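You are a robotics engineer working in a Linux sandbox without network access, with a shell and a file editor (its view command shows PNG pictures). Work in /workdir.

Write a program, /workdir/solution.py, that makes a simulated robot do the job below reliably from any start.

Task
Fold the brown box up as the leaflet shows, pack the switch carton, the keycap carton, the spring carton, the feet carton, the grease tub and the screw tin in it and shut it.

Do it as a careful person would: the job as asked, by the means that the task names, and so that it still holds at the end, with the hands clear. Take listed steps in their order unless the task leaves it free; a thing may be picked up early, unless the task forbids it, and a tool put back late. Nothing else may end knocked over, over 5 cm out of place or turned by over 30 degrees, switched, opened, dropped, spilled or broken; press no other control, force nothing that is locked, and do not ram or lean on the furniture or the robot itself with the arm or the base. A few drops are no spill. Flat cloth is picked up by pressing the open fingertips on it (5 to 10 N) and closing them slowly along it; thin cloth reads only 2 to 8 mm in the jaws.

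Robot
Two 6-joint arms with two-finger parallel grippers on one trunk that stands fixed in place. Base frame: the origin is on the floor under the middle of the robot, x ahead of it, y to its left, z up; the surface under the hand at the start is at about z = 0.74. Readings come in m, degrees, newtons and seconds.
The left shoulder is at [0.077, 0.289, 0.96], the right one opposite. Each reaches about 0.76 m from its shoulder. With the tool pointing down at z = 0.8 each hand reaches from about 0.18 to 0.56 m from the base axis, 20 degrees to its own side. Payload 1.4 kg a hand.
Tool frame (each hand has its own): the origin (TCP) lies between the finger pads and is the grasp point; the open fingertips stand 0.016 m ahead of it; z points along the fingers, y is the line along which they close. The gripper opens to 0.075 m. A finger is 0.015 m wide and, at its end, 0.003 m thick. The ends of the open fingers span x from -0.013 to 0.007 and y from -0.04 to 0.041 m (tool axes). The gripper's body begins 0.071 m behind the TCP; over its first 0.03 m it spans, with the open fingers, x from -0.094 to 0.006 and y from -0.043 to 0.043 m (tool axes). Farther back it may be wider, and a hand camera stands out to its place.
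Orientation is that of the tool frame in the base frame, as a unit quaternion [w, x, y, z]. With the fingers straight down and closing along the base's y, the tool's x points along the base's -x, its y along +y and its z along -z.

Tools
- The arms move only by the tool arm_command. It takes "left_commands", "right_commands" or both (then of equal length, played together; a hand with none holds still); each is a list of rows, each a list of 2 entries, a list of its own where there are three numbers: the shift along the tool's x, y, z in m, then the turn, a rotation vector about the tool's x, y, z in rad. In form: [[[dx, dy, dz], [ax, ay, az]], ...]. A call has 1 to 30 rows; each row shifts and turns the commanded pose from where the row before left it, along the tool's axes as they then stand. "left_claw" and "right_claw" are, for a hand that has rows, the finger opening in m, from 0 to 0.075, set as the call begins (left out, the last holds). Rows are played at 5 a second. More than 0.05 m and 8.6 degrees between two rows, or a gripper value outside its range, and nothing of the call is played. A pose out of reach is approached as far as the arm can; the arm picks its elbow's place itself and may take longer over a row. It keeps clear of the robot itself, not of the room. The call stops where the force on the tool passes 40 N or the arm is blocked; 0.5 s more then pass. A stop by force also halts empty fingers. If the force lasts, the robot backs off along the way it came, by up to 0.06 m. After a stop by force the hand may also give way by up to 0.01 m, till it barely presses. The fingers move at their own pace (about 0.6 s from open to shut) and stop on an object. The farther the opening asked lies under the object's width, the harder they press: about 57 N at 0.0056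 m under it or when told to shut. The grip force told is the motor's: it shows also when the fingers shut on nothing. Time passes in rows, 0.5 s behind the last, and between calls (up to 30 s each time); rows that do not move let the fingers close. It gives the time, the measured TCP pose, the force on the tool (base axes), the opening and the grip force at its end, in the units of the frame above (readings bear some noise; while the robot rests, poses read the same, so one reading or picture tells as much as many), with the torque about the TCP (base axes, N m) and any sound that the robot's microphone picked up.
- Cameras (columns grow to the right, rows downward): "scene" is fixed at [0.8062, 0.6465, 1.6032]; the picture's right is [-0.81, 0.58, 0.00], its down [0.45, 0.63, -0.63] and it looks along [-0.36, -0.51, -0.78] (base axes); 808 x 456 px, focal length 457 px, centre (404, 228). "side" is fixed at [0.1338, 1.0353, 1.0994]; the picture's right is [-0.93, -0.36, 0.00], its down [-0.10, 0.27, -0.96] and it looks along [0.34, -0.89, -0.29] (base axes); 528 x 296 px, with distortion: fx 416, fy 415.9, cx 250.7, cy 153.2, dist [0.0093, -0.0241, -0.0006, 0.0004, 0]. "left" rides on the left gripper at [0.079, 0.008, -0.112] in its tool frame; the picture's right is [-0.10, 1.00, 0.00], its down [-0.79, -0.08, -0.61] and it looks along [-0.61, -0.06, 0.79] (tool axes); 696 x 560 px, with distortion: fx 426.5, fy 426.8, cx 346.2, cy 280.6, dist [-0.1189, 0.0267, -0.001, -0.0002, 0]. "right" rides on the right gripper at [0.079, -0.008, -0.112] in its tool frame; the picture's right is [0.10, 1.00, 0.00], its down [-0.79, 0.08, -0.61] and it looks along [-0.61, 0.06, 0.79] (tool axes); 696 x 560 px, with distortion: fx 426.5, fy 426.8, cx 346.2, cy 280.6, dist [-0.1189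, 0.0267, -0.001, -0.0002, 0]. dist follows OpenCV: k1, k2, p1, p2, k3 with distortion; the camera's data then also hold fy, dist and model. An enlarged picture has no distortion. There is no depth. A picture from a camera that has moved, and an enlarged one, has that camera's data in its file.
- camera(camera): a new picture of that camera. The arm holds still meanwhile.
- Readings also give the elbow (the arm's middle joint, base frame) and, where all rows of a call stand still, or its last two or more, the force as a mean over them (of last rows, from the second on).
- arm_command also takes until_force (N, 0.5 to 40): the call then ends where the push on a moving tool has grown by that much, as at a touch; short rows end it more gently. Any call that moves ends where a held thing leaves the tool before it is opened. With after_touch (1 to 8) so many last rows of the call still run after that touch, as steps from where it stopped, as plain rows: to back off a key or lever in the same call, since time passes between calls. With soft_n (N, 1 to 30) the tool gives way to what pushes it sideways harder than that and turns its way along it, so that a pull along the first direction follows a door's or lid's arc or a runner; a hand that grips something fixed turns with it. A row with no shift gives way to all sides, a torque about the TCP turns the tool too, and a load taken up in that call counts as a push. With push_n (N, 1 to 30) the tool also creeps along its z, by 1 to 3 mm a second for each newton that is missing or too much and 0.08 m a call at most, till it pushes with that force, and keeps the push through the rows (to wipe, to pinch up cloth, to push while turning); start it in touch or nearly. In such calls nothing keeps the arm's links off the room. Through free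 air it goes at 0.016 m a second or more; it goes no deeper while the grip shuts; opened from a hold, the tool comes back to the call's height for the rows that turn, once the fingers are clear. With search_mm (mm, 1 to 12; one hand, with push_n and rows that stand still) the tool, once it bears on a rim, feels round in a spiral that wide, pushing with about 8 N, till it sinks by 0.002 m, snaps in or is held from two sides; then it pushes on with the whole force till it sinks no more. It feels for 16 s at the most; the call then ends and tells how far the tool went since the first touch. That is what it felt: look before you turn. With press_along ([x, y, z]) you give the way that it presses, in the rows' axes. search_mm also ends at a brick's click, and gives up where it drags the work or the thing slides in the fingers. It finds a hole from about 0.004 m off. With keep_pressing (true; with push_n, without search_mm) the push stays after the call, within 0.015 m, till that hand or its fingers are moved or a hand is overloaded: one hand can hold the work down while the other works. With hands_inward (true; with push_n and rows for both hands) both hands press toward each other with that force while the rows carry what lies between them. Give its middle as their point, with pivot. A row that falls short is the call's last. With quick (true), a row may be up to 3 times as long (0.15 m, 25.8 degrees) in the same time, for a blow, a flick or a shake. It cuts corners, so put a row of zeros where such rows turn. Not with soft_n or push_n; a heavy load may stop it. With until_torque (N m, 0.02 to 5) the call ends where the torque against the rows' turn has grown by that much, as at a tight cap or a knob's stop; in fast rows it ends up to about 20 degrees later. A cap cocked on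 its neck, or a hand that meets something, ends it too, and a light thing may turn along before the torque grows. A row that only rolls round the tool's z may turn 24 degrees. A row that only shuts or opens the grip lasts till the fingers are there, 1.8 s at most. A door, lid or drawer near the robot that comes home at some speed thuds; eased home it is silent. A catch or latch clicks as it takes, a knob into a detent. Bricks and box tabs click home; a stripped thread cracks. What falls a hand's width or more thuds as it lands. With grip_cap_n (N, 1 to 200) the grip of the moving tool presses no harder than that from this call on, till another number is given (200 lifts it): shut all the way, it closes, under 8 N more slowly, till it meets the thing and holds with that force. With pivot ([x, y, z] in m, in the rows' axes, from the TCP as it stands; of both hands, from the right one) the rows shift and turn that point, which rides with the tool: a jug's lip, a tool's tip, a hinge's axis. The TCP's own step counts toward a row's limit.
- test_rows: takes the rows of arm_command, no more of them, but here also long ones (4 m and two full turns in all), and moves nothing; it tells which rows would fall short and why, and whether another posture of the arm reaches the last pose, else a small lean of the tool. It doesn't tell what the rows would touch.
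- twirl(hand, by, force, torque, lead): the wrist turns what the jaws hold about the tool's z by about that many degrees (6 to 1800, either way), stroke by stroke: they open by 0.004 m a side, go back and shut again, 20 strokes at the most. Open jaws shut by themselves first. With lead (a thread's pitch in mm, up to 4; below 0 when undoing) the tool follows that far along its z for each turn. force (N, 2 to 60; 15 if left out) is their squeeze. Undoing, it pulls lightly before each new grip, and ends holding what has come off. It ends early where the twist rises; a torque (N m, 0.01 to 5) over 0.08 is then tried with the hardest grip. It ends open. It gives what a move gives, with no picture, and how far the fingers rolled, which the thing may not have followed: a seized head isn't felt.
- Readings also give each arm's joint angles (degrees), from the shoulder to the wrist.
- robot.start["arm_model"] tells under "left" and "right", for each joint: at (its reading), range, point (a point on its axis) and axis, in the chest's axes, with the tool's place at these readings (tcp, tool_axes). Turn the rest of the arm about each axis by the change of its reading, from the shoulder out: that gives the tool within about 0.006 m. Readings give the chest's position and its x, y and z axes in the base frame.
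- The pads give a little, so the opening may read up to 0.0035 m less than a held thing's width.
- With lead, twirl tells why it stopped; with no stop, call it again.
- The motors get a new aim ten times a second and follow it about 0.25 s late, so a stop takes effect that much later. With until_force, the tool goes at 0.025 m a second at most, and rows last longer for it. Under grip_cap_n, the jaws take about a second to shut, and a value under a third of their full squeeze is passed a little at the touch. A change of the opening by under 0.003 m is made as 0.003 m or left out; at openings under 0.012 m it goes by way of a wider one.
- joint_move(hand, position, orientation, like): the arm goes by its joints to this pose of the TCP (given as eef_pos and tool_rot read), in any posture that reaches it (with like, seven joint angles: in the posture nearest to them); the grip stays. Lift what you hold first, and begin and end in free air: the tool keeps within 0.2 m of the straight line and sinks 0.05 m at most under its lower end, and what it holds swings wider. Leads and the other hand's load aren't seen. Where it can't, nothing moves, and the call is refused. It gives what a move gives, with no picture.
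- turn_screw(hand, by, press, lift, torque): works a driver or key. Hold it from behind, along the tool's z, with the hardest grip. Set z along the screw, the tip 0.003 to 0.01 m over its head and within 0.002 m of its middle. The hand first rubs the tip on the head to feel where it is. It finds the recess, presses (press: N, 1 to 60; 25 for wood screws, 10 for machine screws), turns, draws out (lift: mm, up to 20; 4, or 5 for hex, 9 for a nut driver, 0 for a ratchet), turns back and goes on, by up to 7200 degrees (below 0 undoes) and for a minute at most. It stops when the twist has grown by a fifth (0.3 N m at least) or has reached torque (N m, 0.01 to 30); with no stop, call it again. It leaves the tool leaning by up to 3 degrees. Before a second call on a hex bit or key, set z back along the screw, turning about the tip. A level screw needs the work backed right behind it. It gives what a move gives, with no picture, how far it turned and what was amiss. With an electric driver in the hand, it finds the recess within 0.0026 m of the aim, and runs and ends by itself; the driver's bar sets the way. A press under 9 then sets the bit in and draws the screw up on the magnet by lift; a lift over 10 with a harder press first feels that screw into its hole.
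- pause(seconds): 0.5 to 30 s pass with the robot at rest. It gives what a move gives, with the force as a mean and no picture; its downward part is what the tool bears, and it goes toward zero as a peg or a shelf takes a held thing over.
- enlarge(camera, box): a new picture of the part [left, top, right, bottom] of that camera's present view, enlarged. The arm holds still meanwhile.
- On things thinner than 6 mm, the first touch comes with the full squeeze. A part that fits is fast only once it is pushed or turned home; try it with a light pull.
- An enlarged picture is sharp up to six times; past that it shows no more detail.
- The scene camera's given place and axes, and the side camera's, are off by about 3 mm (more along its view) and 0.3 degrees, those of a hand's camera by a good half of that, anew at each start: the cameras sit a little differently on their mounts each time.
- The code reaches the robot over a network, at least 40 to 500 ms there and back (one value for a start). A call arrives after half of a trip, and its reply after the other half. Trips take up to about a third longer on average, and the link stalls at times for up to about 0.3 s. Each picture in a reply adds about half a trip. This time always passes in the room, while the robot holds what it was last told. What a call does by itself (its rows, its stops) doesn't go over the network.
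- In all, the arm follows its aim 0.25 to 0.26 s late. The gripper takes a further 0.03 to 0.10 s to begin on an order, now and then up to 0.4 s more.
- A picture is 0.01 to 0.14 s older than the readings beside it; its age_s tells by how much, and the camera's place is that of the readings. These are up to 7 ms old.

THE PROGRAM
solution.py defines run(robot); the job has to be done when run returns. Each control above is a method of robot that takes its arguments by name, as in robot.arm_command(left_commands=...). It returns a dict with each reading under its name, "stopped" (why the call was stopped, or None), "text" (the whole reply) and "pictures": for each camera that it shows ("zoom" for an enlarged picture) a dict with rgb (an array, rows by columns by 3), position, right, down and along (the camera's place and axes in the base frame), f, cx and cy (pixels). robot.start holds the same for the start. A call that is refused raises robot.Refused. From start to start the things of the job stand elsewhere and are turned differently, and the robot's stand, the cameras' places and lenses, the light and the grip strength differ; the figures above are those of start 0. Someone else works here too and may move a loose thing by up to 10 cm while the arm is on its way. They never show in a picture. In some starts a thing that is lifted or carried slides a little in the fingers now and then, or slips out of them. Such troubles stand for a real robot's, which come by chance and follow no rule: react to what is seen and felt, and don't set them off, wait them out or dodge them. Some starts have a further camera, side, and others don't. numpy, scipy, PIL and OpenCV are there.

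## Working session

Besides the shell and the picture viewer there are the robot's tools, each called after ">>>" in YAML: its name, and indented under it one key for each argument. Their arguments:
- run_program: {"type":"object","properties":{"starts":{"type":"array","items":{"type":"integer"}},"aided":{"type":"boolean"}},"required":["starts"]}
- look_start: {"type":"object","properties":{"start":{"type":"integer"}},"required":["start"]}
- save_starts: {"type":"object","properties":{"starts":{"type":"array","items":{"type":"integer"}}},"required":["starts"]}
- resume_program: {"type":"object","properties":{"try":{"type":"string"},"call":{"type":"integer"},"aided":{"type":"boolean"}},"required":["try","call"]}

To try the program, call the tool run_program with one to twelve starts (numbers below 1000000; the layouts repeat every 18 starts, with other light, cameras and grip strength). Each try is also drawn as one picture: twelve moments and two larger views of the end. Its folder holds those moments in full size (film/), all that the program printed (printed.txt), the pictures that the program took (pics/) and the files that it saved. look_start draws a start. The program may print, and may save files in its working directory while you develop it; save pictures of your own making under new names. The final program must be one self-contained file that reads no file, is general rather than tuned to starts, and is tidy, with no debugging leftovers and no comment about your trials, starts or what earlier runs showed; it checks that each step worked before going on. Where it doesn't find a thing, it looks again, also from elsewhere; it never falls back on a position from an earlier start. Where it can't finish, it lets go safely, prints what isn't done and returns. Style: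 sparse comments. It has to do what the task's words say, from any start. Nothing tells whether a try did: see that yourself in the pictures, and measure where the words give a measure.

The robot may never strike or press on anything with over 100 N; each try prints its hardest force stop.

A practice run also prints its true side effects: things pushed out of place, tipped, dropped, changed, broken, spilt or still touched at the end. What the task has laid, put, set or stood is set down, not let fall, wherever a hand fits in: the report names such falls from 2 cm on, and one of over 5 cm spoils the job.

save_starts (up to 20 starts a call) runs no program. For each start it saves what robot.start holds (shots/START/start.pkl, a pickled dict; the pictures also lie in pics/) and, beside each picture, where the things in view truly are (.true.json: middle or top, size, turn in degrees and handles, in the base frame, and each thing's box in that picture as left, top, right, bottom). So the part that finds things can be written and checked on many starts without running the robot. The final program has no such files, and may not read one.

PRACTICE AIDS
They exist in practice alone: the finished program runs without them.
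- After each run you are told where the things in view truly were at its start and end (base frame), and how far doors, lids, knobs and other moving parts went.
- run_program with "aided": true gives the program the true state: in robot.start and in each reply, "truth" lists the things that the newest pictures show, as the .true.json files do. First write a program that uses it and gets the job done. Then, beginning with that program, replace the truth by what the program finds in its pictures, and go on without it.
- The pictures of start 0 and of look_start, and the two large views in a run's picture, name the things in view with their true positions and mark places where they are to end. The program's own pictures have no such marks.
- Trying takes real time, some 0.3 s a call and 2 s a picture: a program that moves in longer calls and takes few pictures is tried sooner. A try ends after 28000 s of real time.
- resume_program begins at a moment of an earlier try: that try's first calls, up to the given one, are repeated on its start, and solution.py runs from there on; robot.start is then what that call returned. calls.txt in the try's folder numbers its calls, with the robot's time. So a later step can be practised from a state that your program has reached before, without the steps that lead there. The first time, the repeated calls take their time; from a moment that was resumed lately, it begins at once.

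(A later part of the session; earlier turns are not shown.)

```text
Not done: making the front wall, raising the lid, folding the wings, folding the tuck, packing the switch carton, packing the keycap carton, packing the spring carton, packing the feet carton, packing the grease tub, packing the screw tin, shutting the box.

start 337: the program ran to its end; ended at 1594 s after 828 calls; force stops 0; side effects: none; picture: runs/108_start337/film.png
truly, at the start (base frame, m): brown box middle [0.488, 0.189, 0.741], turned 4.0 degrees; switch carton middle [0.353, -0.103, 0.762], turned -83.0 degrees; brown box inside top [0.488, 0.191, 0.743], turned 4.0 degrees; keycap carton middle [0.457, -0.171, 0.763], turned -83.0 degrees; spring carton middle [0.541, -0.08, 0.761], turned -83.0 degrees; feet carton middle [0.363, -0.183, 0.761], turned -83.0 degrees; grease tub middle [0.447, -0.091, 0.762], turned -83.0 degrees; screw tin middle [0.551, -0.159, 0.761], turned -83.0 degrees; brown box left front ear middle [0.368, 0.073, 0.741], turned to -0.0 degrees (shut 90.0, open 0.0); brown box left side middle [0.36, 0.18, 0.741], turned to 0.0 degrees (shut 90.0, open 0.0); spare parts board middle [0.452, -0.131, 0.746], turned -83.0 degrees; brown box left back ear middle [0.353, 0.287, 0.741], turned to 0.0 degrees (shut 90.0, open 0.0); brown box front wall middle [0.496, 0.081, 0.741], turned to -0.0 degrees (shut 90.0, open 0.0); brown box wall top middle [0.498, 0.051, 0.741], turned to -0.0 degrees (shut 90.0, open 0.0); brown box inner wall middle [0.5, 0.022, 0.741], turned to -0.0 degrees (shut 90.0, open 0.0); brown box back wall middle [0.481, 0.297, 0.741], turned to -0.0 degrees (shut 90.0, open 0.0)
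truly, at the end (base frame, m): brown box middle [0.385, 0.111, 0.741], turned -2.0 degrees; switch carton middle [0.436, 0.149, 0.753], turned -92.0 degrees; brown box inside top [0.385, 0.113, 0.743], turned -2.0 degrees; keycap carton middle [0.33, 0.156, 0.754], turned -91.0 degrees; spring carton middle [0.386, 0.159, 0.752], turned -92.0 degrees; feet carton middle [0.336, 0.091, 0.752], turned 178.0 degrees; grease tub middle [0.432, 0.077, 0.753], turned 5.0 degrees; screw tin middle [0.386, 0.089, 0.752], turned -160.0 degrees; spare parts board middle [0.452, -0.131, 0.746], turned -83.0 degrees; brown box wall top middle [0.382, 0.033, 0.795], turned to 86.7 degrees (shut 90.0, open 0.0); brown box left front ear middle [0.31, 0.036, 0.768], turned to 89.6 degrees (shut 90.0, open 0.0); brown box front wall middle [0.382, 0.029, 0.768], turned to 89.5 degrees (shut 90.0, open 0.0); brown box lid flap middle [0.383, 0.041, 0.774], turned to 88.0 degrees (shut 90.0, open 0.0); brown box inner wall middle [0.382, 0.037, 0.769], turned to 92.5 degrees (shut 90.0, open 0.0); brown box right front ear middle [0.455, 0.03, 0.768], turned to 89.6 degrees (shut 90.0, open 0.0); brown box lid middle [0.386, 0.118, 0.796], turned to 91.6 degrees (shut 90.0, open 0.0)
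truly, parts that move: brown box left front ear turns from 90 (shut) to 0 (open) degrees: -0 at the start, -26.7 to 151.9 on the way, 89.6 at the end; brown box left side turns from 90 (shut) to 0 (open) degrees: 0 at the start, 0 to 147.2 on the way, 89.1 at the end; brown box left back ear turns from 90 (shut) to 0 (open) degrees: 0 at the start, -27.1 to 150.4 on the way, 89.7 at the end; brown box front wall turns from 90 (shut) to 0 (open) degrees: -0 at the start, -1.8 to 90.7 on the way, 89.5 at the end; brown box wall top turns from 90 (shut) to 0 (open) degrees: -0 at the start, -0.5 to 89.2 on the way, 86.7 at the end; brown box inner wall turns from 90 (shut) to 0 (open) degrees: -0 at the start, -0 to 113.2 on the way, 92.5 at the end; brown box back wall turns from 90 (shut) to 0 (open) degrees: -0 at the start, -1.6 to 90.6 on the way, 87.6 at the end; brown box left lid wing turns from 90 (shut) to 0 (open) degrees: 0 at the start, 0 to 148.5 on the way, 88.3 at the end
Trouble making the front wall: a move was stopped: stopped in row 2 (left hand): the arm was blocked (hand on something outside); the commanded pose is now the measured one.
The box is folded, packed and shut.

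start 338: the program ran to its end; ended at 1597 s after 821 calls; force stops 0; side effects: none; picture: runs/108_start338/film.png
truly, at the start (base frame, m): brown box middle [0.44, 0.211, 0.741], turned -27.0 degrees; switch carton middle [0.357, -0.118, 0.762], turned -78.0 degrees; brown box inside top [0.44, 0.213, 0.743], turned -27.0 degrees; keycap carton middle [0.466, -0.177, 0.763], turned -78.0 degrees; spring carton middle [0.543, -0.079, 0.761], turned -78.0 degrees; feet carton middle [0.373, -0.196, 0.761], turned -78.0 degrees; grease tub middle [0.45, -0.099, 0.762], turned -78.0 degrees; screw tin middle [0.559, -0.158, 0.761], turned -78.0 degrees; spare parts board middle [0.458, -0.138, 0.746], turned -78.0 degrees; brown box left front ear middle [0.277, 0.174, 0.741], turned to -0.0 degrees (shut 90.0, open 0.0); brown box wall top middle [0.377, 0.088, 0.741], turned to -0.0 degrees (shut 90.0, open 0.0); brown box front wall middle [0.391, 0.115, 0.741], turned to -0.0 degrees (shut 90.0, open 0.0); brown box inner wall middle [0.364, 0.062, 0.741], turned to -0.0 degrees (shut 90.0, open 0.0); brown box left side middle [0.325, 0.269, 0.741], turned to 0.0 degrees (shut 90.0, open 0.0); brown box right front ear middle [0.505, 0.057, 0.741], turned to -0.0 degrees (shut 90.0, open 0.0); brown box left back ear middle [0.374, 0.365, 0.741], turned to 0.0 degrees (shut 90.0, open 0.0)
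truly, at the end (base frame, m): brown box middle [0.387, 0.103, 0.741], turned -4.0 degrees; switch carton middle [0.433, 0.136, 0.753], turned -93.0 degrees; brown box inside top [0.387, 0.105, 0.743], turned -4.0 degrees; keycap carton middle [0.332, 0.145, 0.754], turned -97.0 degrees; spring carton middle [0.388, 0.135, 0.752], turned -97.0 degrees; feet carton middle [0.33, 0.084, 0.752], turned -5.0 degrees; grease tub middle [0.429, 0.072, 0.753], turned 8.0 degrees; screw tin middle [0.384, 0.08, 0.752], turned -158.0 degrees; brown box left back ear middle [0.321, 0.187, 0.768], turned to 89.5 degrees (shut 90.0, open 0.0); spare parts board middle [0.458, -0.138, 0.746], turned -78.0 degrees; brown box back wall middle [0.393, 0.186, 0.768], turned to 87.6 degrees (shut 90.0, open 0.0); brown box wall top middle [0.381, 0.025, 0.795], turned to 88.1 degrees (shut 90.0, open 0.0); brown box left front ear middle [0.309, 0.03, 0.768], turned to 89.6 degrees (shut 90.0, open 0.0); brown box front wall middle [0.381, 0.022, 0.768], turned to 89.5 degrees (shut 90.0, open 0.0); brown box lid flap middle [0.382, 0.033, 0.774], turned to 88.0 degrees (shut 90.0, open 0.0); brown box inner wall middle [0.381, 0.029, 0.769], turned to 91.1 degrees (shut 90.0, open 0.0)
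truly, parts that move: brown box left front ear turns from 90 (shut) to 0 (open) degrees: -0 at the start, -19.3 to 151.4 on the way, 89.6 at the end; brown box wall top turns from 90 (shut) to 0 (open) degrees: -0 at the start, -0.7 to 98.5 on the way, 88.1 at the end; brown box front wall turns from 90 (shut) to 0 (open) degrees: -0 at the start, -2.2 to 90.5 on the way, 89.5 at the end; brown box inner wall turns from 90 (shut) to 0 (open) degrees: -0 at the start, -0 to 112.6 on the way, 91.1 at the end; brown box left side turns from 90 (shut) to 0 (open) degrees: 0 at the start, 0 to 144.6 on the way, 89.2 at the end; brown box right front ear turns from 90 (shut) to 0 (open) degrees: -0 at the start, -28.8 to 152.5 on the way, 89.6 at the end; brown box left back ear turns from 90 (shut) to 0 (open) degrees: 0 at the start, -19.5 to 151.7 on the way, 89.5 at the end; brown box left lid wing turns from 90 (shut) to 0 (open) degrees: 0 at the start, 0 to 157.2 on the way, 93.6 at the end
Trouble raising the sides: a move was stopped: stopped in row 8 (left hand): the held thing left the tool; the commanded pose is now the measured one.
The box is folded, packed and shut.

start 339: the program ran to its end; ended at 1860 s after 991 calls; force stops 0; side effects: none; picture: runs/108_start339/film.png
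truly, at the start (base frame, m): brown box middle [0.432, 0.218, 0.741], turned -20.0 degrees; switch carton middle [0.406, -0.084, 0.762], turned -95.0 degrees; brown box inside top [0.433, 0.219, 0.743], turned -20.0 degrees; keycap carton middle [0.493, -0.172, 0.763], turned -95.0 degrees; spring carton middle [0.595, -0.101, 0.761], turned -95.0 degrees; feet carton middle [0.399, -0.163, 0.761], turned -95.0 degrees; grease tub middle [0.5, -0.092, 0.762], turned -95.0 degrees; screw tin middle [0.588, -0.18, 0.761], turned -95.0 degrees; brown box left front ear middle [0.275, 0.16, 0.741], turned to -0.0 degrees (shut 90.0, open 0.0); brown box front wall middle [0.395, 0.116, 0.741], turned to -0.0 degrees (shut 90.0, open 0.0); brown box wall top middle [0.385, 0.088, 0.741], turned to -0.0 degrees (shut 90.0, open 0.0); brown box inner wall middle [0.375, 0.06, 0.741], turned to -0.0 degrees (shut 90.0, open 0.0); brown box left side middle [0.312, 0.262, 0.741], turned to 0.0 degrees (shut 90.0, open 0.0); brown box right front ear middle [0.516, 0.073, 0.741], turned to -0.0 degrees (shut 90.0, open 0.0); brown box left back ear middle [0.348, 0.363, 0.741], turned to 0.0 degrees (shut 90.0, open 0.0); brown box back wall middle [0.469, 0.32, 0.741], turned to -0.0 degrees (shut 90.0, open 0.0)
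truly, at the end (base frame, m): brown box middle [0.388, 0.107, 0.741], turned -4.0 degrees; switch carton middle [0.437, 0.144, 0.753], turned -95.0 degrees; brown box inside top [0.388, 0.109, 0.743], turned -4.0 degrees; keycap carton middle [0.33, 0.149, 0.754], turned -94.0 degrees; spring carton middle [0.389, 0.144, 0.752], turned -94.0 degrees; feet carton middle [0.332, 0.085, 0.752], turned 176.0 degrees; grease tub middle [0.429, 0.071, 0.753], turned -10.0 degrees; screw tin middle [0.385, 0.082, 0.752], turned -130.0 degrees; spare parts board middle [0.497, -0.132, 0.746], turned -95.0 degrees; brown box wall top middle [0.382, 0.029, 0.795], turned to 87.1 degrees (shut 90.0, open 0.0); brown box left front ear middle [0.31, 0.034, 0.768], turned to 89.6 degrees (shut 90.0, open 0.0); brown box front wall middle [0.382, 0.026, 0.768], turned to 89.5 degrees (shut 90.0, open 0.0); brown box lid flap middle [0.383, 0.037, 0.774], turned to 88.0 degrees (shut 90.0, open 0.0); brown box inner wall middle [0.382, 0.033, 0.769], turned to 92.1 degrees (shut 90.0, open 0.0); brown box right front ear middle [0.454, 0.024, 0.768], turned to 89.6 degrees (shut 90.0, open 0.0); brown box lid middle [0.388, 0.114, 0.795], turned to 91.7 degrees (shut 90.0, open 0.0)
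truly, parts that move: brown box left front ear turns from 90 (shut) to 0 (open) degrees: -0 at the start, -18.5 to 151.7 on the way, 89.6 at the end; brown box front wall turns from 90 (shut) to 0 (open) degrees: -0 at the start, -1 to 90.5 on the way, 89.5 at the end; brown box wall top turns from 90 (shut) to 0 (open) degrees: -0 at the start, -0.2 to 97.9 on the way, 87.1 at the end; brown box inner wall turns from 90 (shut) to 0 (open) degrees: -0 at the start, -0 to 111.1 on the way, 92.1 at the end; brown box left side turns from 90 (shut) to 0 (open) degrees: 0 at the start, 0 to 144.2 on the way, 89.1 at the end; brown box right front ear turns from 90 (shut) to 0 (open) degrees: -0 at the start, -29.3 to 152.3 on the way, 89.6 at the end; brown box left back ear turns from 90 (shut) to 0 (open) degrees: 0 at the start, -18.7 to 151.7 on the way, 90.8 at the end; brown box back wall turns from 90 (shut) to 0 (open) degrees: -0 at the start, -1.2 to 90.5 on the way, 87.6 at the end
Trouble shutting the box: the lid doesn't follow the tuck.
The box is folded, packed and shut.
```

```bash
cd /workdir; cmp solution.py final_b.py && echo same; ls runs | tail -14; ls runs/108_start329 runs/108_start336; cat runs/108_start329/printed.txt | tail -30; echo; cat runs/108_start336/printed.txt | tail -30
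```

```text
same
107_start326
107_start327
108_start328
108_start329
108_start330
108_start331
108_start332
108_start333
108_start334
108_start335
108_start336
108_start337
108_start338
108_start339
runs/108_start329:
calls.txt
film
film.png
pics
printed.txt
solution.py

runs/108_start336:
calls.txt
film
film.png
pics
printed.txt
solution.py
Trouble packing the screw tin: the box doesn't look as expected.
Trouble packing the screw tin: the left hand has no hold on the front panel.
Trouble packing the screw tin: the left hand has no hold on the front panel.
Trouble packing the screw tin: the box doesn't look as expected.
Trouble packing the screw tin: the box doesn't look as expected.
Trouble packing the screw tin: the box doesn't look as expected.
Not done: packing the screw tin, shutting the box.

Trouble making the front wall: a move was stopped: stopped in row 1 (left hand): the arm was blocked (hand on something outside); the commanded pose is now the measured one.
Trouble making the front wall: no hand gets at the inner wall.
Trouble making the front wall: no hand gets at the inner wall.
Trouble making the front wall: no hand gets at the inner wall.
Trouble making the front wall: no hand gets at the inner wall.
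Trouble making the front wall: no hand gets at the inner wall.
Not done: making the front wall, raising the lid, folding the wings, folding the tuck, packing the switch carton, packing the keycap carton, packing the spring carton, packing the feet carton, packing the grease tub, packing the screw tin, shutting the box.
```

```bash
cd /workdir; wc -l kin.py see.py things.py act.py job.py fold.py pack.py solution.py; grep -n "^def \|^class \|    def " fold.py pack.py job.py | head -150
```

```text
   133 kin.py
   510 see.py
   166 things.py
   324 act.py
   411 job.py
   722 fold.py
   327 pack.py
  2553 solution.py
  5146 total
fold.py:11:def stationed(box, station):
fold.py:15:def apart(a, b):
fold.py:20:def blend(a, b, u):
fold.py:24:def tipped(box, degrees, hinge="back"):
fold.py:30:def bent(box, name, by):
fold.py:36:def squared(box, name):
fold.py:40:def slope(box):
fold.py:44:def spread(box):
fold.py:49:def face(box, name, r, off=0.0):
fold.py:54:class Grasp:
fold.py:57:    def __init__(self, name, r, along, slant, flip, inset=0.0):
fold.py:60:    def __repr__(self):
fold.py:63:    def tool(self, box, back=0.0, aside=0.0):
fold.py:69:def wall_grasps(name):
fold.py:75:class Folder(Worker):
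fold.py:76:    def inland(self, along=0.0):
fold.py:80:    def drag(self):
fold.py:89:            def tool(way, lift=0.0):
fold.py:109:    def hook(self):
fold.py:113:        def tool(way, opening, degrees, lift=0.0):
fold.py:117:        def jaws(first):
fold.py:152:    def doubt(self, name, degrees):
fold.py:155:    def grips(self, arm):
fold.py:158:    def pinch(self, grasps, plans, aheads=(0,), arms=None, spots=None, avoid=None, also=()):
fold.py:165:        def onset(grasp, ahead, back):
fold.py:200:    def check_holds(self):
fold.py:205:    def steer(self, arms, box, pushes=None, step=0.01, degrees=4.0):
fold.py:216:    def release(self, arm):
fold.py:221:    def carry(self, arm, place):
fold.py:234:    def bring(self, station, within=0.015):
fold.py:254:    def hold(self, arm, station, force=10):
fold.py:273:    def overbend(self, arm, name, to, rest):
fold.py:281:    def lever(self):
fold.py:301:    def side(self, name, station):
fold.py:336:    def sides(self):
fold.py:341:    def bend(self, name, grasps, least, angles, aheads=(0,), yields=(), **more):
fold.py:357:    def ears(self):
fold.py:372:    def front(self):
fold.py:402:    def roll(self):
fold.py:406:        def shape(angle):
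fold.py:414:        def hand(angle):
fold.py:418:        def tool(way, angle=0.0, back=0.0):
fold.py:450:    def clamp(self):
fold.py:454:        def tool(slant, inward=0.0, lean=0.0, height=12.0):
fold.py:476:    def seat(self):
fold.py:480:        def tool(way, lift=0.0):
fold.py:513:    def wall(self):
fold.py:536:    def back(self):
fold.py:565:    def wings(self):
fold.py:574:    def tuck(self):
fold.py:595:    def unhand(self):
fold.py:604:    def poke(self, point, lean, way, opening=0.0):
fold.py:609:    def prop(self):
fold.py:613:        def tool(way, off):
fold.py:625:    def cradle(self, way, box, off=0.0):
fold.py:632:    def lower(self):
fold.py:652:    def insert(self, hold):
fold.py:658:        def tool(way, box, off=0.0):
fold.py:688:    def close(self, hold):
fold.py:701:    def shut(self):
pack.py:9:def gripping(thing, turn, lean, lift=0.0):
pack.py:15:def inside(thing, margin=0.0):
pack.py:22:class Job(Folder):
pack.py:23:    def note(self, thing):
pack.py:31:    def forget(self, name):
pack.py:35:    def known(self):
pack.py:38:    def stocktake(self):
pack.py:72:    def find_fallen(self, name, views):
pack.py:82:    def spot(self, name, near):
pack.py:95:    def berth(self, thing, turn, lean, within=200):
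pack.py:109:    def grip_for(self, thing):
pack.py:125:    def take(self, name):
pack.py:158:    def set_down(self, thing, turn, lean):
pack.py:175:    def stow(self, thing, turn, lean):
pack.py:179:        def berth():
pack.py:196:    def rake(self, name):
pack.py:202:        def tool(R, by):
pack.py:205:        def room(shift):
pack.py:234:    def pack(self, name):
pack.py:260:    def lay_down(self, arm):
pack.py:267:    def let_go(self):
pack.py:299:    def work(self):
job.py:10:def leaning(degrees, toward, y):
job.py:16:def at(point, R, tip=TIP):
job.py:21:def crease(box, name):
job.py:28:def width(name):
job.py:33:def polar(r, degrees, along=0.0):
job.py:37:def astride(degrees, lean, flip):
job.py:43:def corner(lean, y=0.0):
job.py:48:def settled(rest, held, seconds):
job.py:53:def sweep(turn):
job.py:58:def stride(a, b, step):
job.py:62:def card_gap(box, points, names):
job.py:74:class Worker:
job.py:77:    def __init__(self, robot):
job.py:88:    def other(self, arm):
job.py:91:    def gap(self, *args, **more):
job.py:94:    def gaps(self, arm, q, opening, box=None, touched=(), other=None):
job.py:115:    def choose(self, options, touched, what, avoid=None):
job.py:147:    def route(self, arm, goal, opening):
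job.py:153:        def clear(q):
job.py:158:        def grow(tree, q):
job.py:181:    def travel(self, arm, T, claw=None):
job.py:196:    def make_room(self):
job.py:203:    def approach(self, arm, aim, **spreads):
job.py:213:    def withdraw(self, arm, by=0.045):
job.py:220:    def home(self, arm):
job.py:223:    def vantage(self, arm, names):
job.py:234:    def pause(self, seconds):
job.py:239:    def find_blank(self):
job.py:257:    def survey(self):
job.py:296:    def calibrate(self, views):
job.py:303:        def placed(x):
job.py:306:        def misses(x):
job.py:326:    def overview(self, room=1.7):
job.py:331:    def look(self, *arms, afar=False, **spreads):
job.py:362:    def weigh(self, arm, spots, force, avoid=None):
job.py:364:        def tool(way, lift=0.0):
job.py:385:    def unweigh(self):
job.py:391:    def rest(self, arm, inward=True, points=None):
job.py:398:        def cost(option):
```

```bash
cd /workdir; sed -n 372,535p fold.py
```

```text
    def front(self):
        """The left hand tips the box so that the right can take the flat front by its faces and raise it."""
        rig, left, right = self.rig, self.left, self.right
        if self.box["front"] > 30:
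            return
        self.hold(left, "front", 0)
        flat = self.box
        self.steer([left], tipped(flat, 14), {left: 1.0 * EZ}, degrees=2)
        self.look(roll=3, pitch=2, z=0.002, front=1, back=3)
        flat = flat.but({key: self.box[key] for key in ("x", "y", "yaw")})
        grasps = [(0.1 * abs(slant) + 0.05 * abs(along), Grasp("inner", 30, along, slant, flip))
                  for along in (0, -20, 20, -40, 40) for slant in (0, 15, -15, 30, -30) for flip in (1, -1)]
        plans = [(-1.0 * less, [flat.but(front=40, rim=3, inner=7), flat.but(front=90, inner=less)]) for less in (0, -6, -12, -18)]
        half, up = self.pinch(grasps, plans, (20, 27, 34), [right])[1]
        right.contact = TIP + 0.037 * EZ
        self.steer([left, right], half, {left: -12 * EZ, right: 3 * half.panels()["front"][:3, 2]})
        for u in np.minimum(np.arange(1, 33) / 18, 1):
            box = blend(half, up, u)
            rig.track(right, self.holds[right].tool(box), [(box.panels()["front"][:3, 2], 0, 7)], share=0.4)
        self.box = up
        snap(self, 'front up', size=0.4); state(self, left); state(self, right)
        self.steer([right], up.but(front=settled(0, 90, 99)), {right: 0 * EZ, left: -12 * EZ})
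        right.contact = TIP
        self.release(right)
        self.rest(right)
        self.box.update(front=settled(0, 90, 15), rim=0, inner=0)
        self.look()
        if self.box["front"] < 30:
            raise Trouble("the front wall won't stay up")

    def roll(self):
        """A finger rolls the inner wall over the ears, with the other finger behind the front wall."""
        rig, arm = self.rig, self.right

        def shape(angle):
            first = self.box
            upright = first.but(front=90, rim=first["rim"] + 14, inner=first["inner"] + 8)
            marks = [first, upright] + [first.but(front=front, rim=rim, inner=total - front - rim) for total, front, rim in (
                (165, 90, 58), (180, 86, 70), (225, 88, 85), (270, 90, 90)) if total > slope(upright)]
            front, rim = (np.interp(angle, list(map(slope, marks)), [mark[name] for mark in marks]) for name in ("front", "rim"))
            return first.but(front=front, rim=rim, inner=angle - front - rim)

        def hand(angle):
            return [np.interp(angle, (50, 130, 180, 200, 225, 240), values) for values in (
                (42, 30, 22, 18, 7, 0), (27, 27, 29, 30, 35, 39), (0.01, 0.05, 0.05, 0.045, 0.037, 0.031))]

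        def tool(way, angle=0.0, back=0.0):
            angle = max(angle, slope(self.box))
            (along, slant, flip), (lean, r, opening), box = way, hand(angle), shape(angle)
            point = polar(r, box["inner"], along) + polar(1.5 + back, box["inner"] - 90)
            R = box.frame[:3, :3] @ rot(EX, lean) @ rot(EY, slant) @ frame(-EZ, flip * EY)
            return at(1000 * apply(crease(box, "inner"), point / 1000), R, TIP + EY * flip * opening / 2)

        angles = np.maximum((0, 115, 165, 200, 240), slope(self.box))
        options = [(0.1 * abs(way[1]) + 0.05 * abs(way[0]), arm, way, [(tool(way, a), hand(a)[2], shape(a)) for a in angles])
                   for way in itertools.product((0, -15, 15), (0, -10, 10, -20), (1, -1))]
        way = self.choose(options, ("front", "rim", "inner", "near front ear", "far front ear"), "the inner wall")[1]
        self.approach(arm, lambda: (tool(way, back=20) @ pose(-0.02 * EZ), hand(slope(self.box))[2]))
        rig.move(arm, tool(way, back=12), tool(way, back=4), step=0.008)
        inward = self.box.frame[:3, 1]
        for angle in np.r_[np.arange(0, 163, 5.5), np.arange(165, 241, 3.75)]:
            if angle > slope(self.box) + 2:
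                least, most = (np.interp(angle, (130, 160, 175, 230), values) for values in ((0, 0, -2, -2), (2, 1, 0, 1)))
                arm.contact = TIP + EY * way[2] * arm.opening / 2
                rig.track(arm, tool(way, angle), [(inward, least, most), (EZ, -8 if angle < 222 else -3, 2)], hand(angle)[2], 0.4)
                if angle in (195, 225): state(self, arm); snap(self, f'{angle:.0f}', (0, -70, 30), 0.25)
        state(self, arm)
        if (arm.now - arm.goal)[2, 3] > 0.02:
            raise Trouble("the inner wall doesn't go down")
        arm.contact = TIP
        upright = at(1000 * apply(self.box.frame, (way[0] / 1000, -0.078, 0.018)), arm.goal[:3, :3])
        self.holds[arm] = Grasp("front", 18, way[0], way[1], way[2], 3.5)
        rig.play({arm: [shifted(upright, 0.005 * inward)] + [upright] * 3}, {arm: 0.0}, {arm: 0 * EZ}, grip_cap_n=200)
        state(self, arm)
        if arm.opening < 0.005:
            raise Trouble("the inner wall hasn't rolled over")
        self.box = shape(270)

    def clamp(self):
        """Works the inner wall over the base and holds it lightly, with the hand slanting away from the far end."""
        rig, arm, B, grasp = self.rig, self.right, self.box.frame, self.holds[self.right]

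        def tool(slant, inward=0.0, lean=0.0, height=12.0):
            return B @ at((min(grasp.along, 0) - 12, inward - 78, height), rot(EX, lean) @ rot(EY, slant) @ frame(-EZ, grasp.flip * EY))

        options = [(0.5 * slant + lean, arm, (slant, lean), [(tool(slant, 8, lean), 0.028, self.box), (tool(slant), 0.009, self.box)])
                   for slant in (-40, -35, -30) for lean in (-11, -8, -5)]
        slant, lean = self.choose(options, list(WALLED) + ["base", "table"], "the front wall")[1]
        for _ in range(4):
            # Jaws that shut at a tilt lift the inner wall as they right themselves.
            rig.move(arm, tool(slant, 7, 0, 14), tool(slant, 8, lean), degrees=4, claw=0.028, push=-2 * EZ)
            rig.play({arm: [tool(slant, 4, lean)] + [tool(slant, 0, lean)] * 4}, {arm: 0.0})
            state(self, arm)
            rig.move(arm, tool(slant), degrees=3)
            state(self, arm); fine(self, 'in')
            if 0.005 < arm.opening < 0.0099:
                break
        else:
            raise Trouble("the inner wall doesn't pass over the base")
        rig.grip(arm, 0.0, 6, grip_cap_n=8)
        rig.press(arm, -8 * EZ, 3)
        self.box.update(WALLED, rim=70, inner=110)
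        self.look(x=0.012, yaw=4)

    def seat(self):
        """The left hand presses on the wall's top till the tabs click into their slots; the right lets go under that load."""
        rig, arm = self.rig, self.left

        def tool(way, lift=0.0):
            return self.box.frame @ at((way[0], -76, 56 + lift), leaning(*way[1:]))

        ways = itertools.product((86, 76), (0, 10, 20), range(-180, 180, 45), range(-180, 180, 30))
        options = [(0.5 * way[1] + 6 * abs(math.sin(math.radians(way[3]))), arm, way, [(tool(way, lift), 0, self.box) for lift in (0, 35)])
                   for way in ways]
        way = self.choose(options, list(WALLED), "the top of the front wall")[1]
        arm.contact = TIP
        for _ in range(3):
            self.approach(arm, lambda: (tool(way, 35), 0.0))
            rig.move(arm, tool(way, 9), step=0.008)
            rig.settle(arm)
            rig.move(arm, tool(way), step=0.003)
            self.weight = arm
            for force in (8, 22):
                if arm.miss[2] > -0.012:
                    rig.press(arm, -force * EZ, 5)
            state(self, arm); fine(self, 'top')
            if arm.miss[2] > -0.012:
                break
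            self.unweigh()
        else:
            raise Trouble("the left hand slips off the front wall")
        stiff = rig.clicks < 2
        self.release(self.right)
        fine(self, 'let go')
        if stiff:
            rig.press(arm, -32 * EZ, 4)
            state(self, arm); fine(self, 'harder')
        self.rest(arm)
        rig.move(self.right, shifted(self.right.goal, 0.035 * EZ), step=0.015)
        self.rest(self.right)

    def wall(self):
        """Makes the double front wall."""
        rig = self.rig
        if rig.clicks < 2 and slope(self.box) < 255:
            self.front()
            self.hold(self.left, "roll")
            rig.clicks = 0
            self.roll()
            self.release(self.left)
            self.rest(self.left)
            save(self, 'rolled')  # dev
        elif rig.clicks < 2 and self.attempt < 5:
            self.box.update(WALLED)
            self.pinch(wall_grasps("front"), [(0, [self.box])], arms=[self.right])
        if self.holds:
            self.clamp()
            self.seat()
            if rig.clicks < 2:
                raise Trouble("the tabs haven't clicked into their slots")
        self.box.update(WALLED)
        self.locked.update(WALLED)
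        self.look()
```

View /workdir/runs/108_start336/film.png

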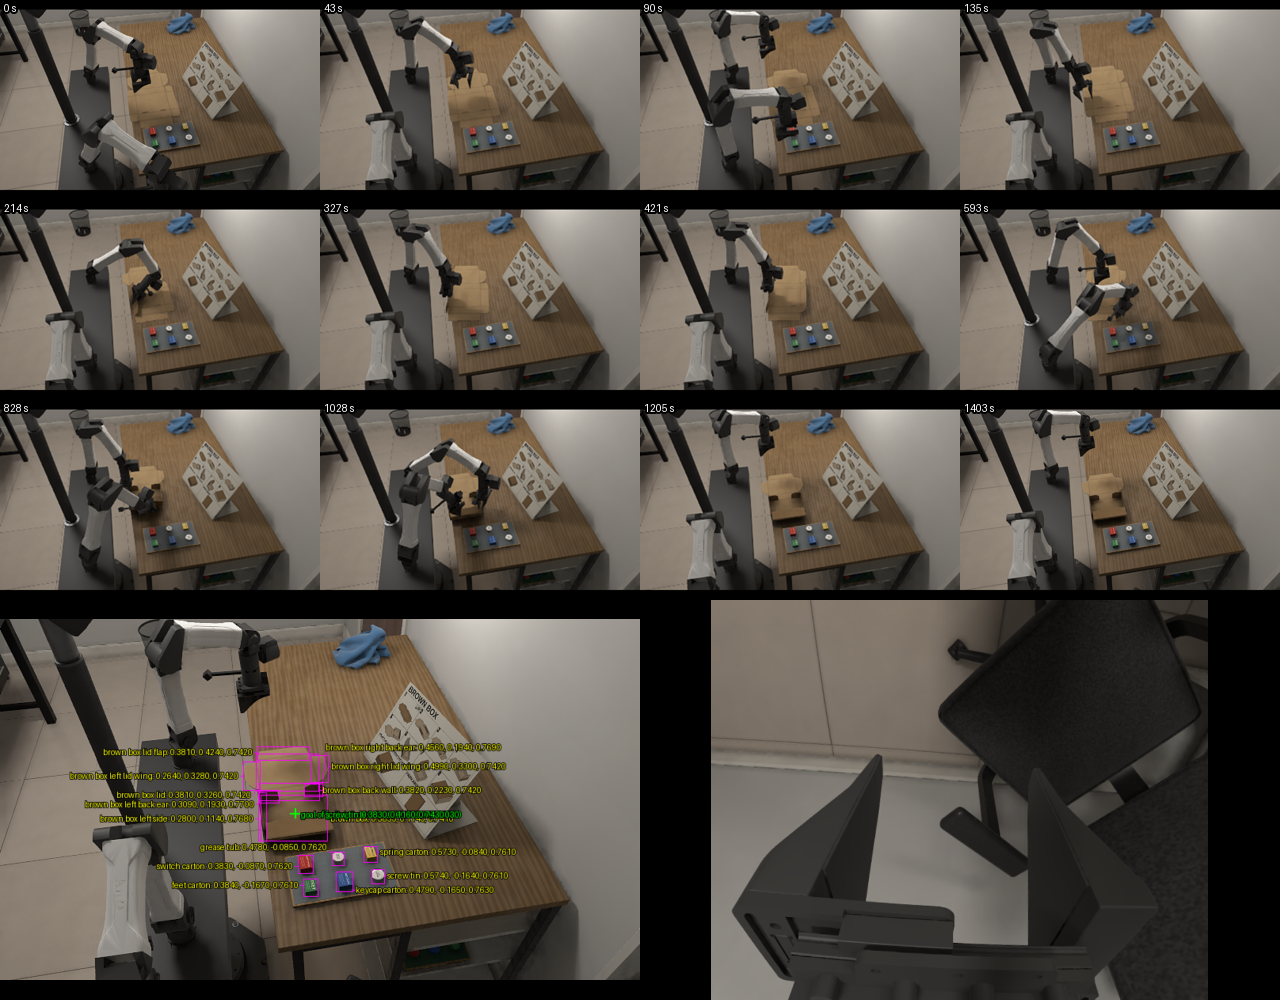

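View /workdir/runs/108_start329/film.png

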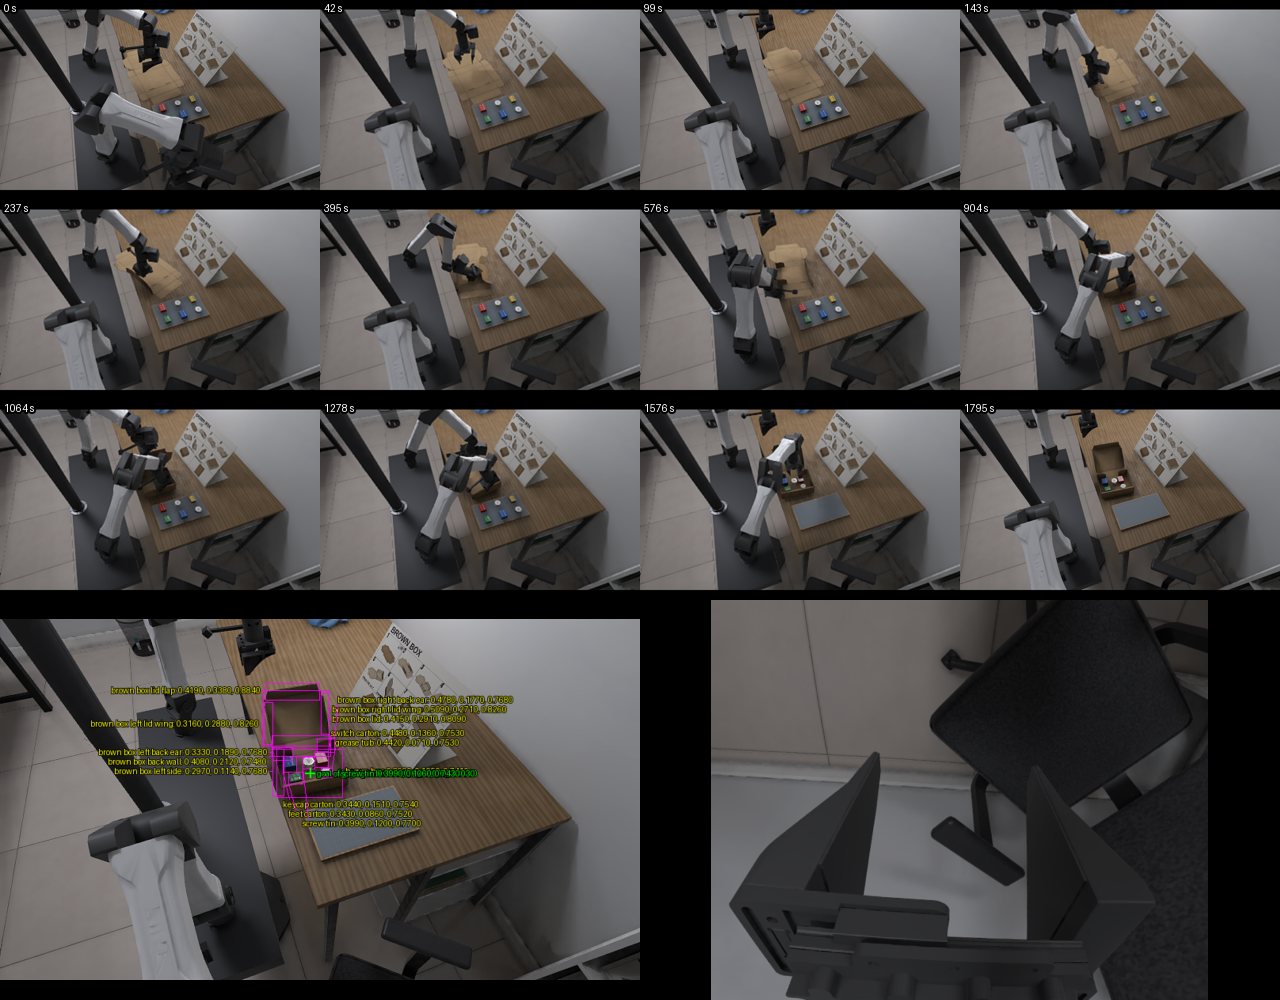

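```bash
cd /workdir; wc -l runs/108_start336/calls.txt runs/108_start329/calls.txt; grep -n -i "block\|stopped" runs/108_start336/calls.txt | head; sed -n 1,3p runs/108_start336/calls.txt | cut -c1-200; tail -60 runs/108_start336/calls.txt | cut -c1-170
```

```text
  594 runs/108_start336/calls.txt
  767 runs/108_start329/calls.txt
 1361 total
1 1.6 s joint_move
2 3.4 s joint_move
3 11.0 s arm_command
535 1261.0 s arm_command
536 1262.1 s arm_command
537 1263.2 s arm_command
538 1268.1 s arm_command
539 1268.5 s enlarge
540 1272.7 s arm_command
541 1273.0 s camera
542 1281.0 s arm_command
543 1282.1 s arm_command
544 1283.2 s arm_command
545 1283.5 s camera
546 1298.7 s arm_command
547 1299.1 s enlarge
548 1299.7 s camera
549 1301.0 s arm_command
550 1302.8 s arm_command
551 1304.5 s arm_command
552 1306.0 s arm_command
553 1307.7 s arm_command
554 1309.5 s arm_command
555 1311.0 s arm_command
556 1312.7 s arm_command
557 1314.4 s arm_command
558 1316.1 s arm_command
559 1323.6 s arm_command
560 1324.7 s arm_command
561 1325.8 s arm_command
562 1330.4 s arm_command
563 1330.8 s enlarge
564 1334.9 s arm_command
565 1335.3 s camera
566 1343.1 s arm_command
567 1344.3 s arm_command
568 1345.4 s arm_command
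569 1345.7 s camera
570 1361.3 s arm_command
571 1361.7 s enlarge
572 1362.3 s camera
573 1363.7 s arm_command
574 1364.9 s arm_command
575 1366.6 s arm_command
576 1368.3 s arm_command
577 1369.8 s arm_command
578 1371.0 s arm_command
579 1372.3 s arm_command
580 1373.4 s arm_command
581 1374.6 s arm_command
582 1375.6 s arm_command
583 1377.1 s arm_command
584 1378.8 s arm_command
585 1379.2 s enlarge
586 1381.3 s arm_command
587 1382.8 s arm_command
588 1384.5 s arm_command
589 1386.2 s arm_command
590 1387.9 s arm_command
591 1395.4 s arm_command
592 1396.6 s arm_command
593 1397.7 s arm_command
594 1402.4 s arm_command
```

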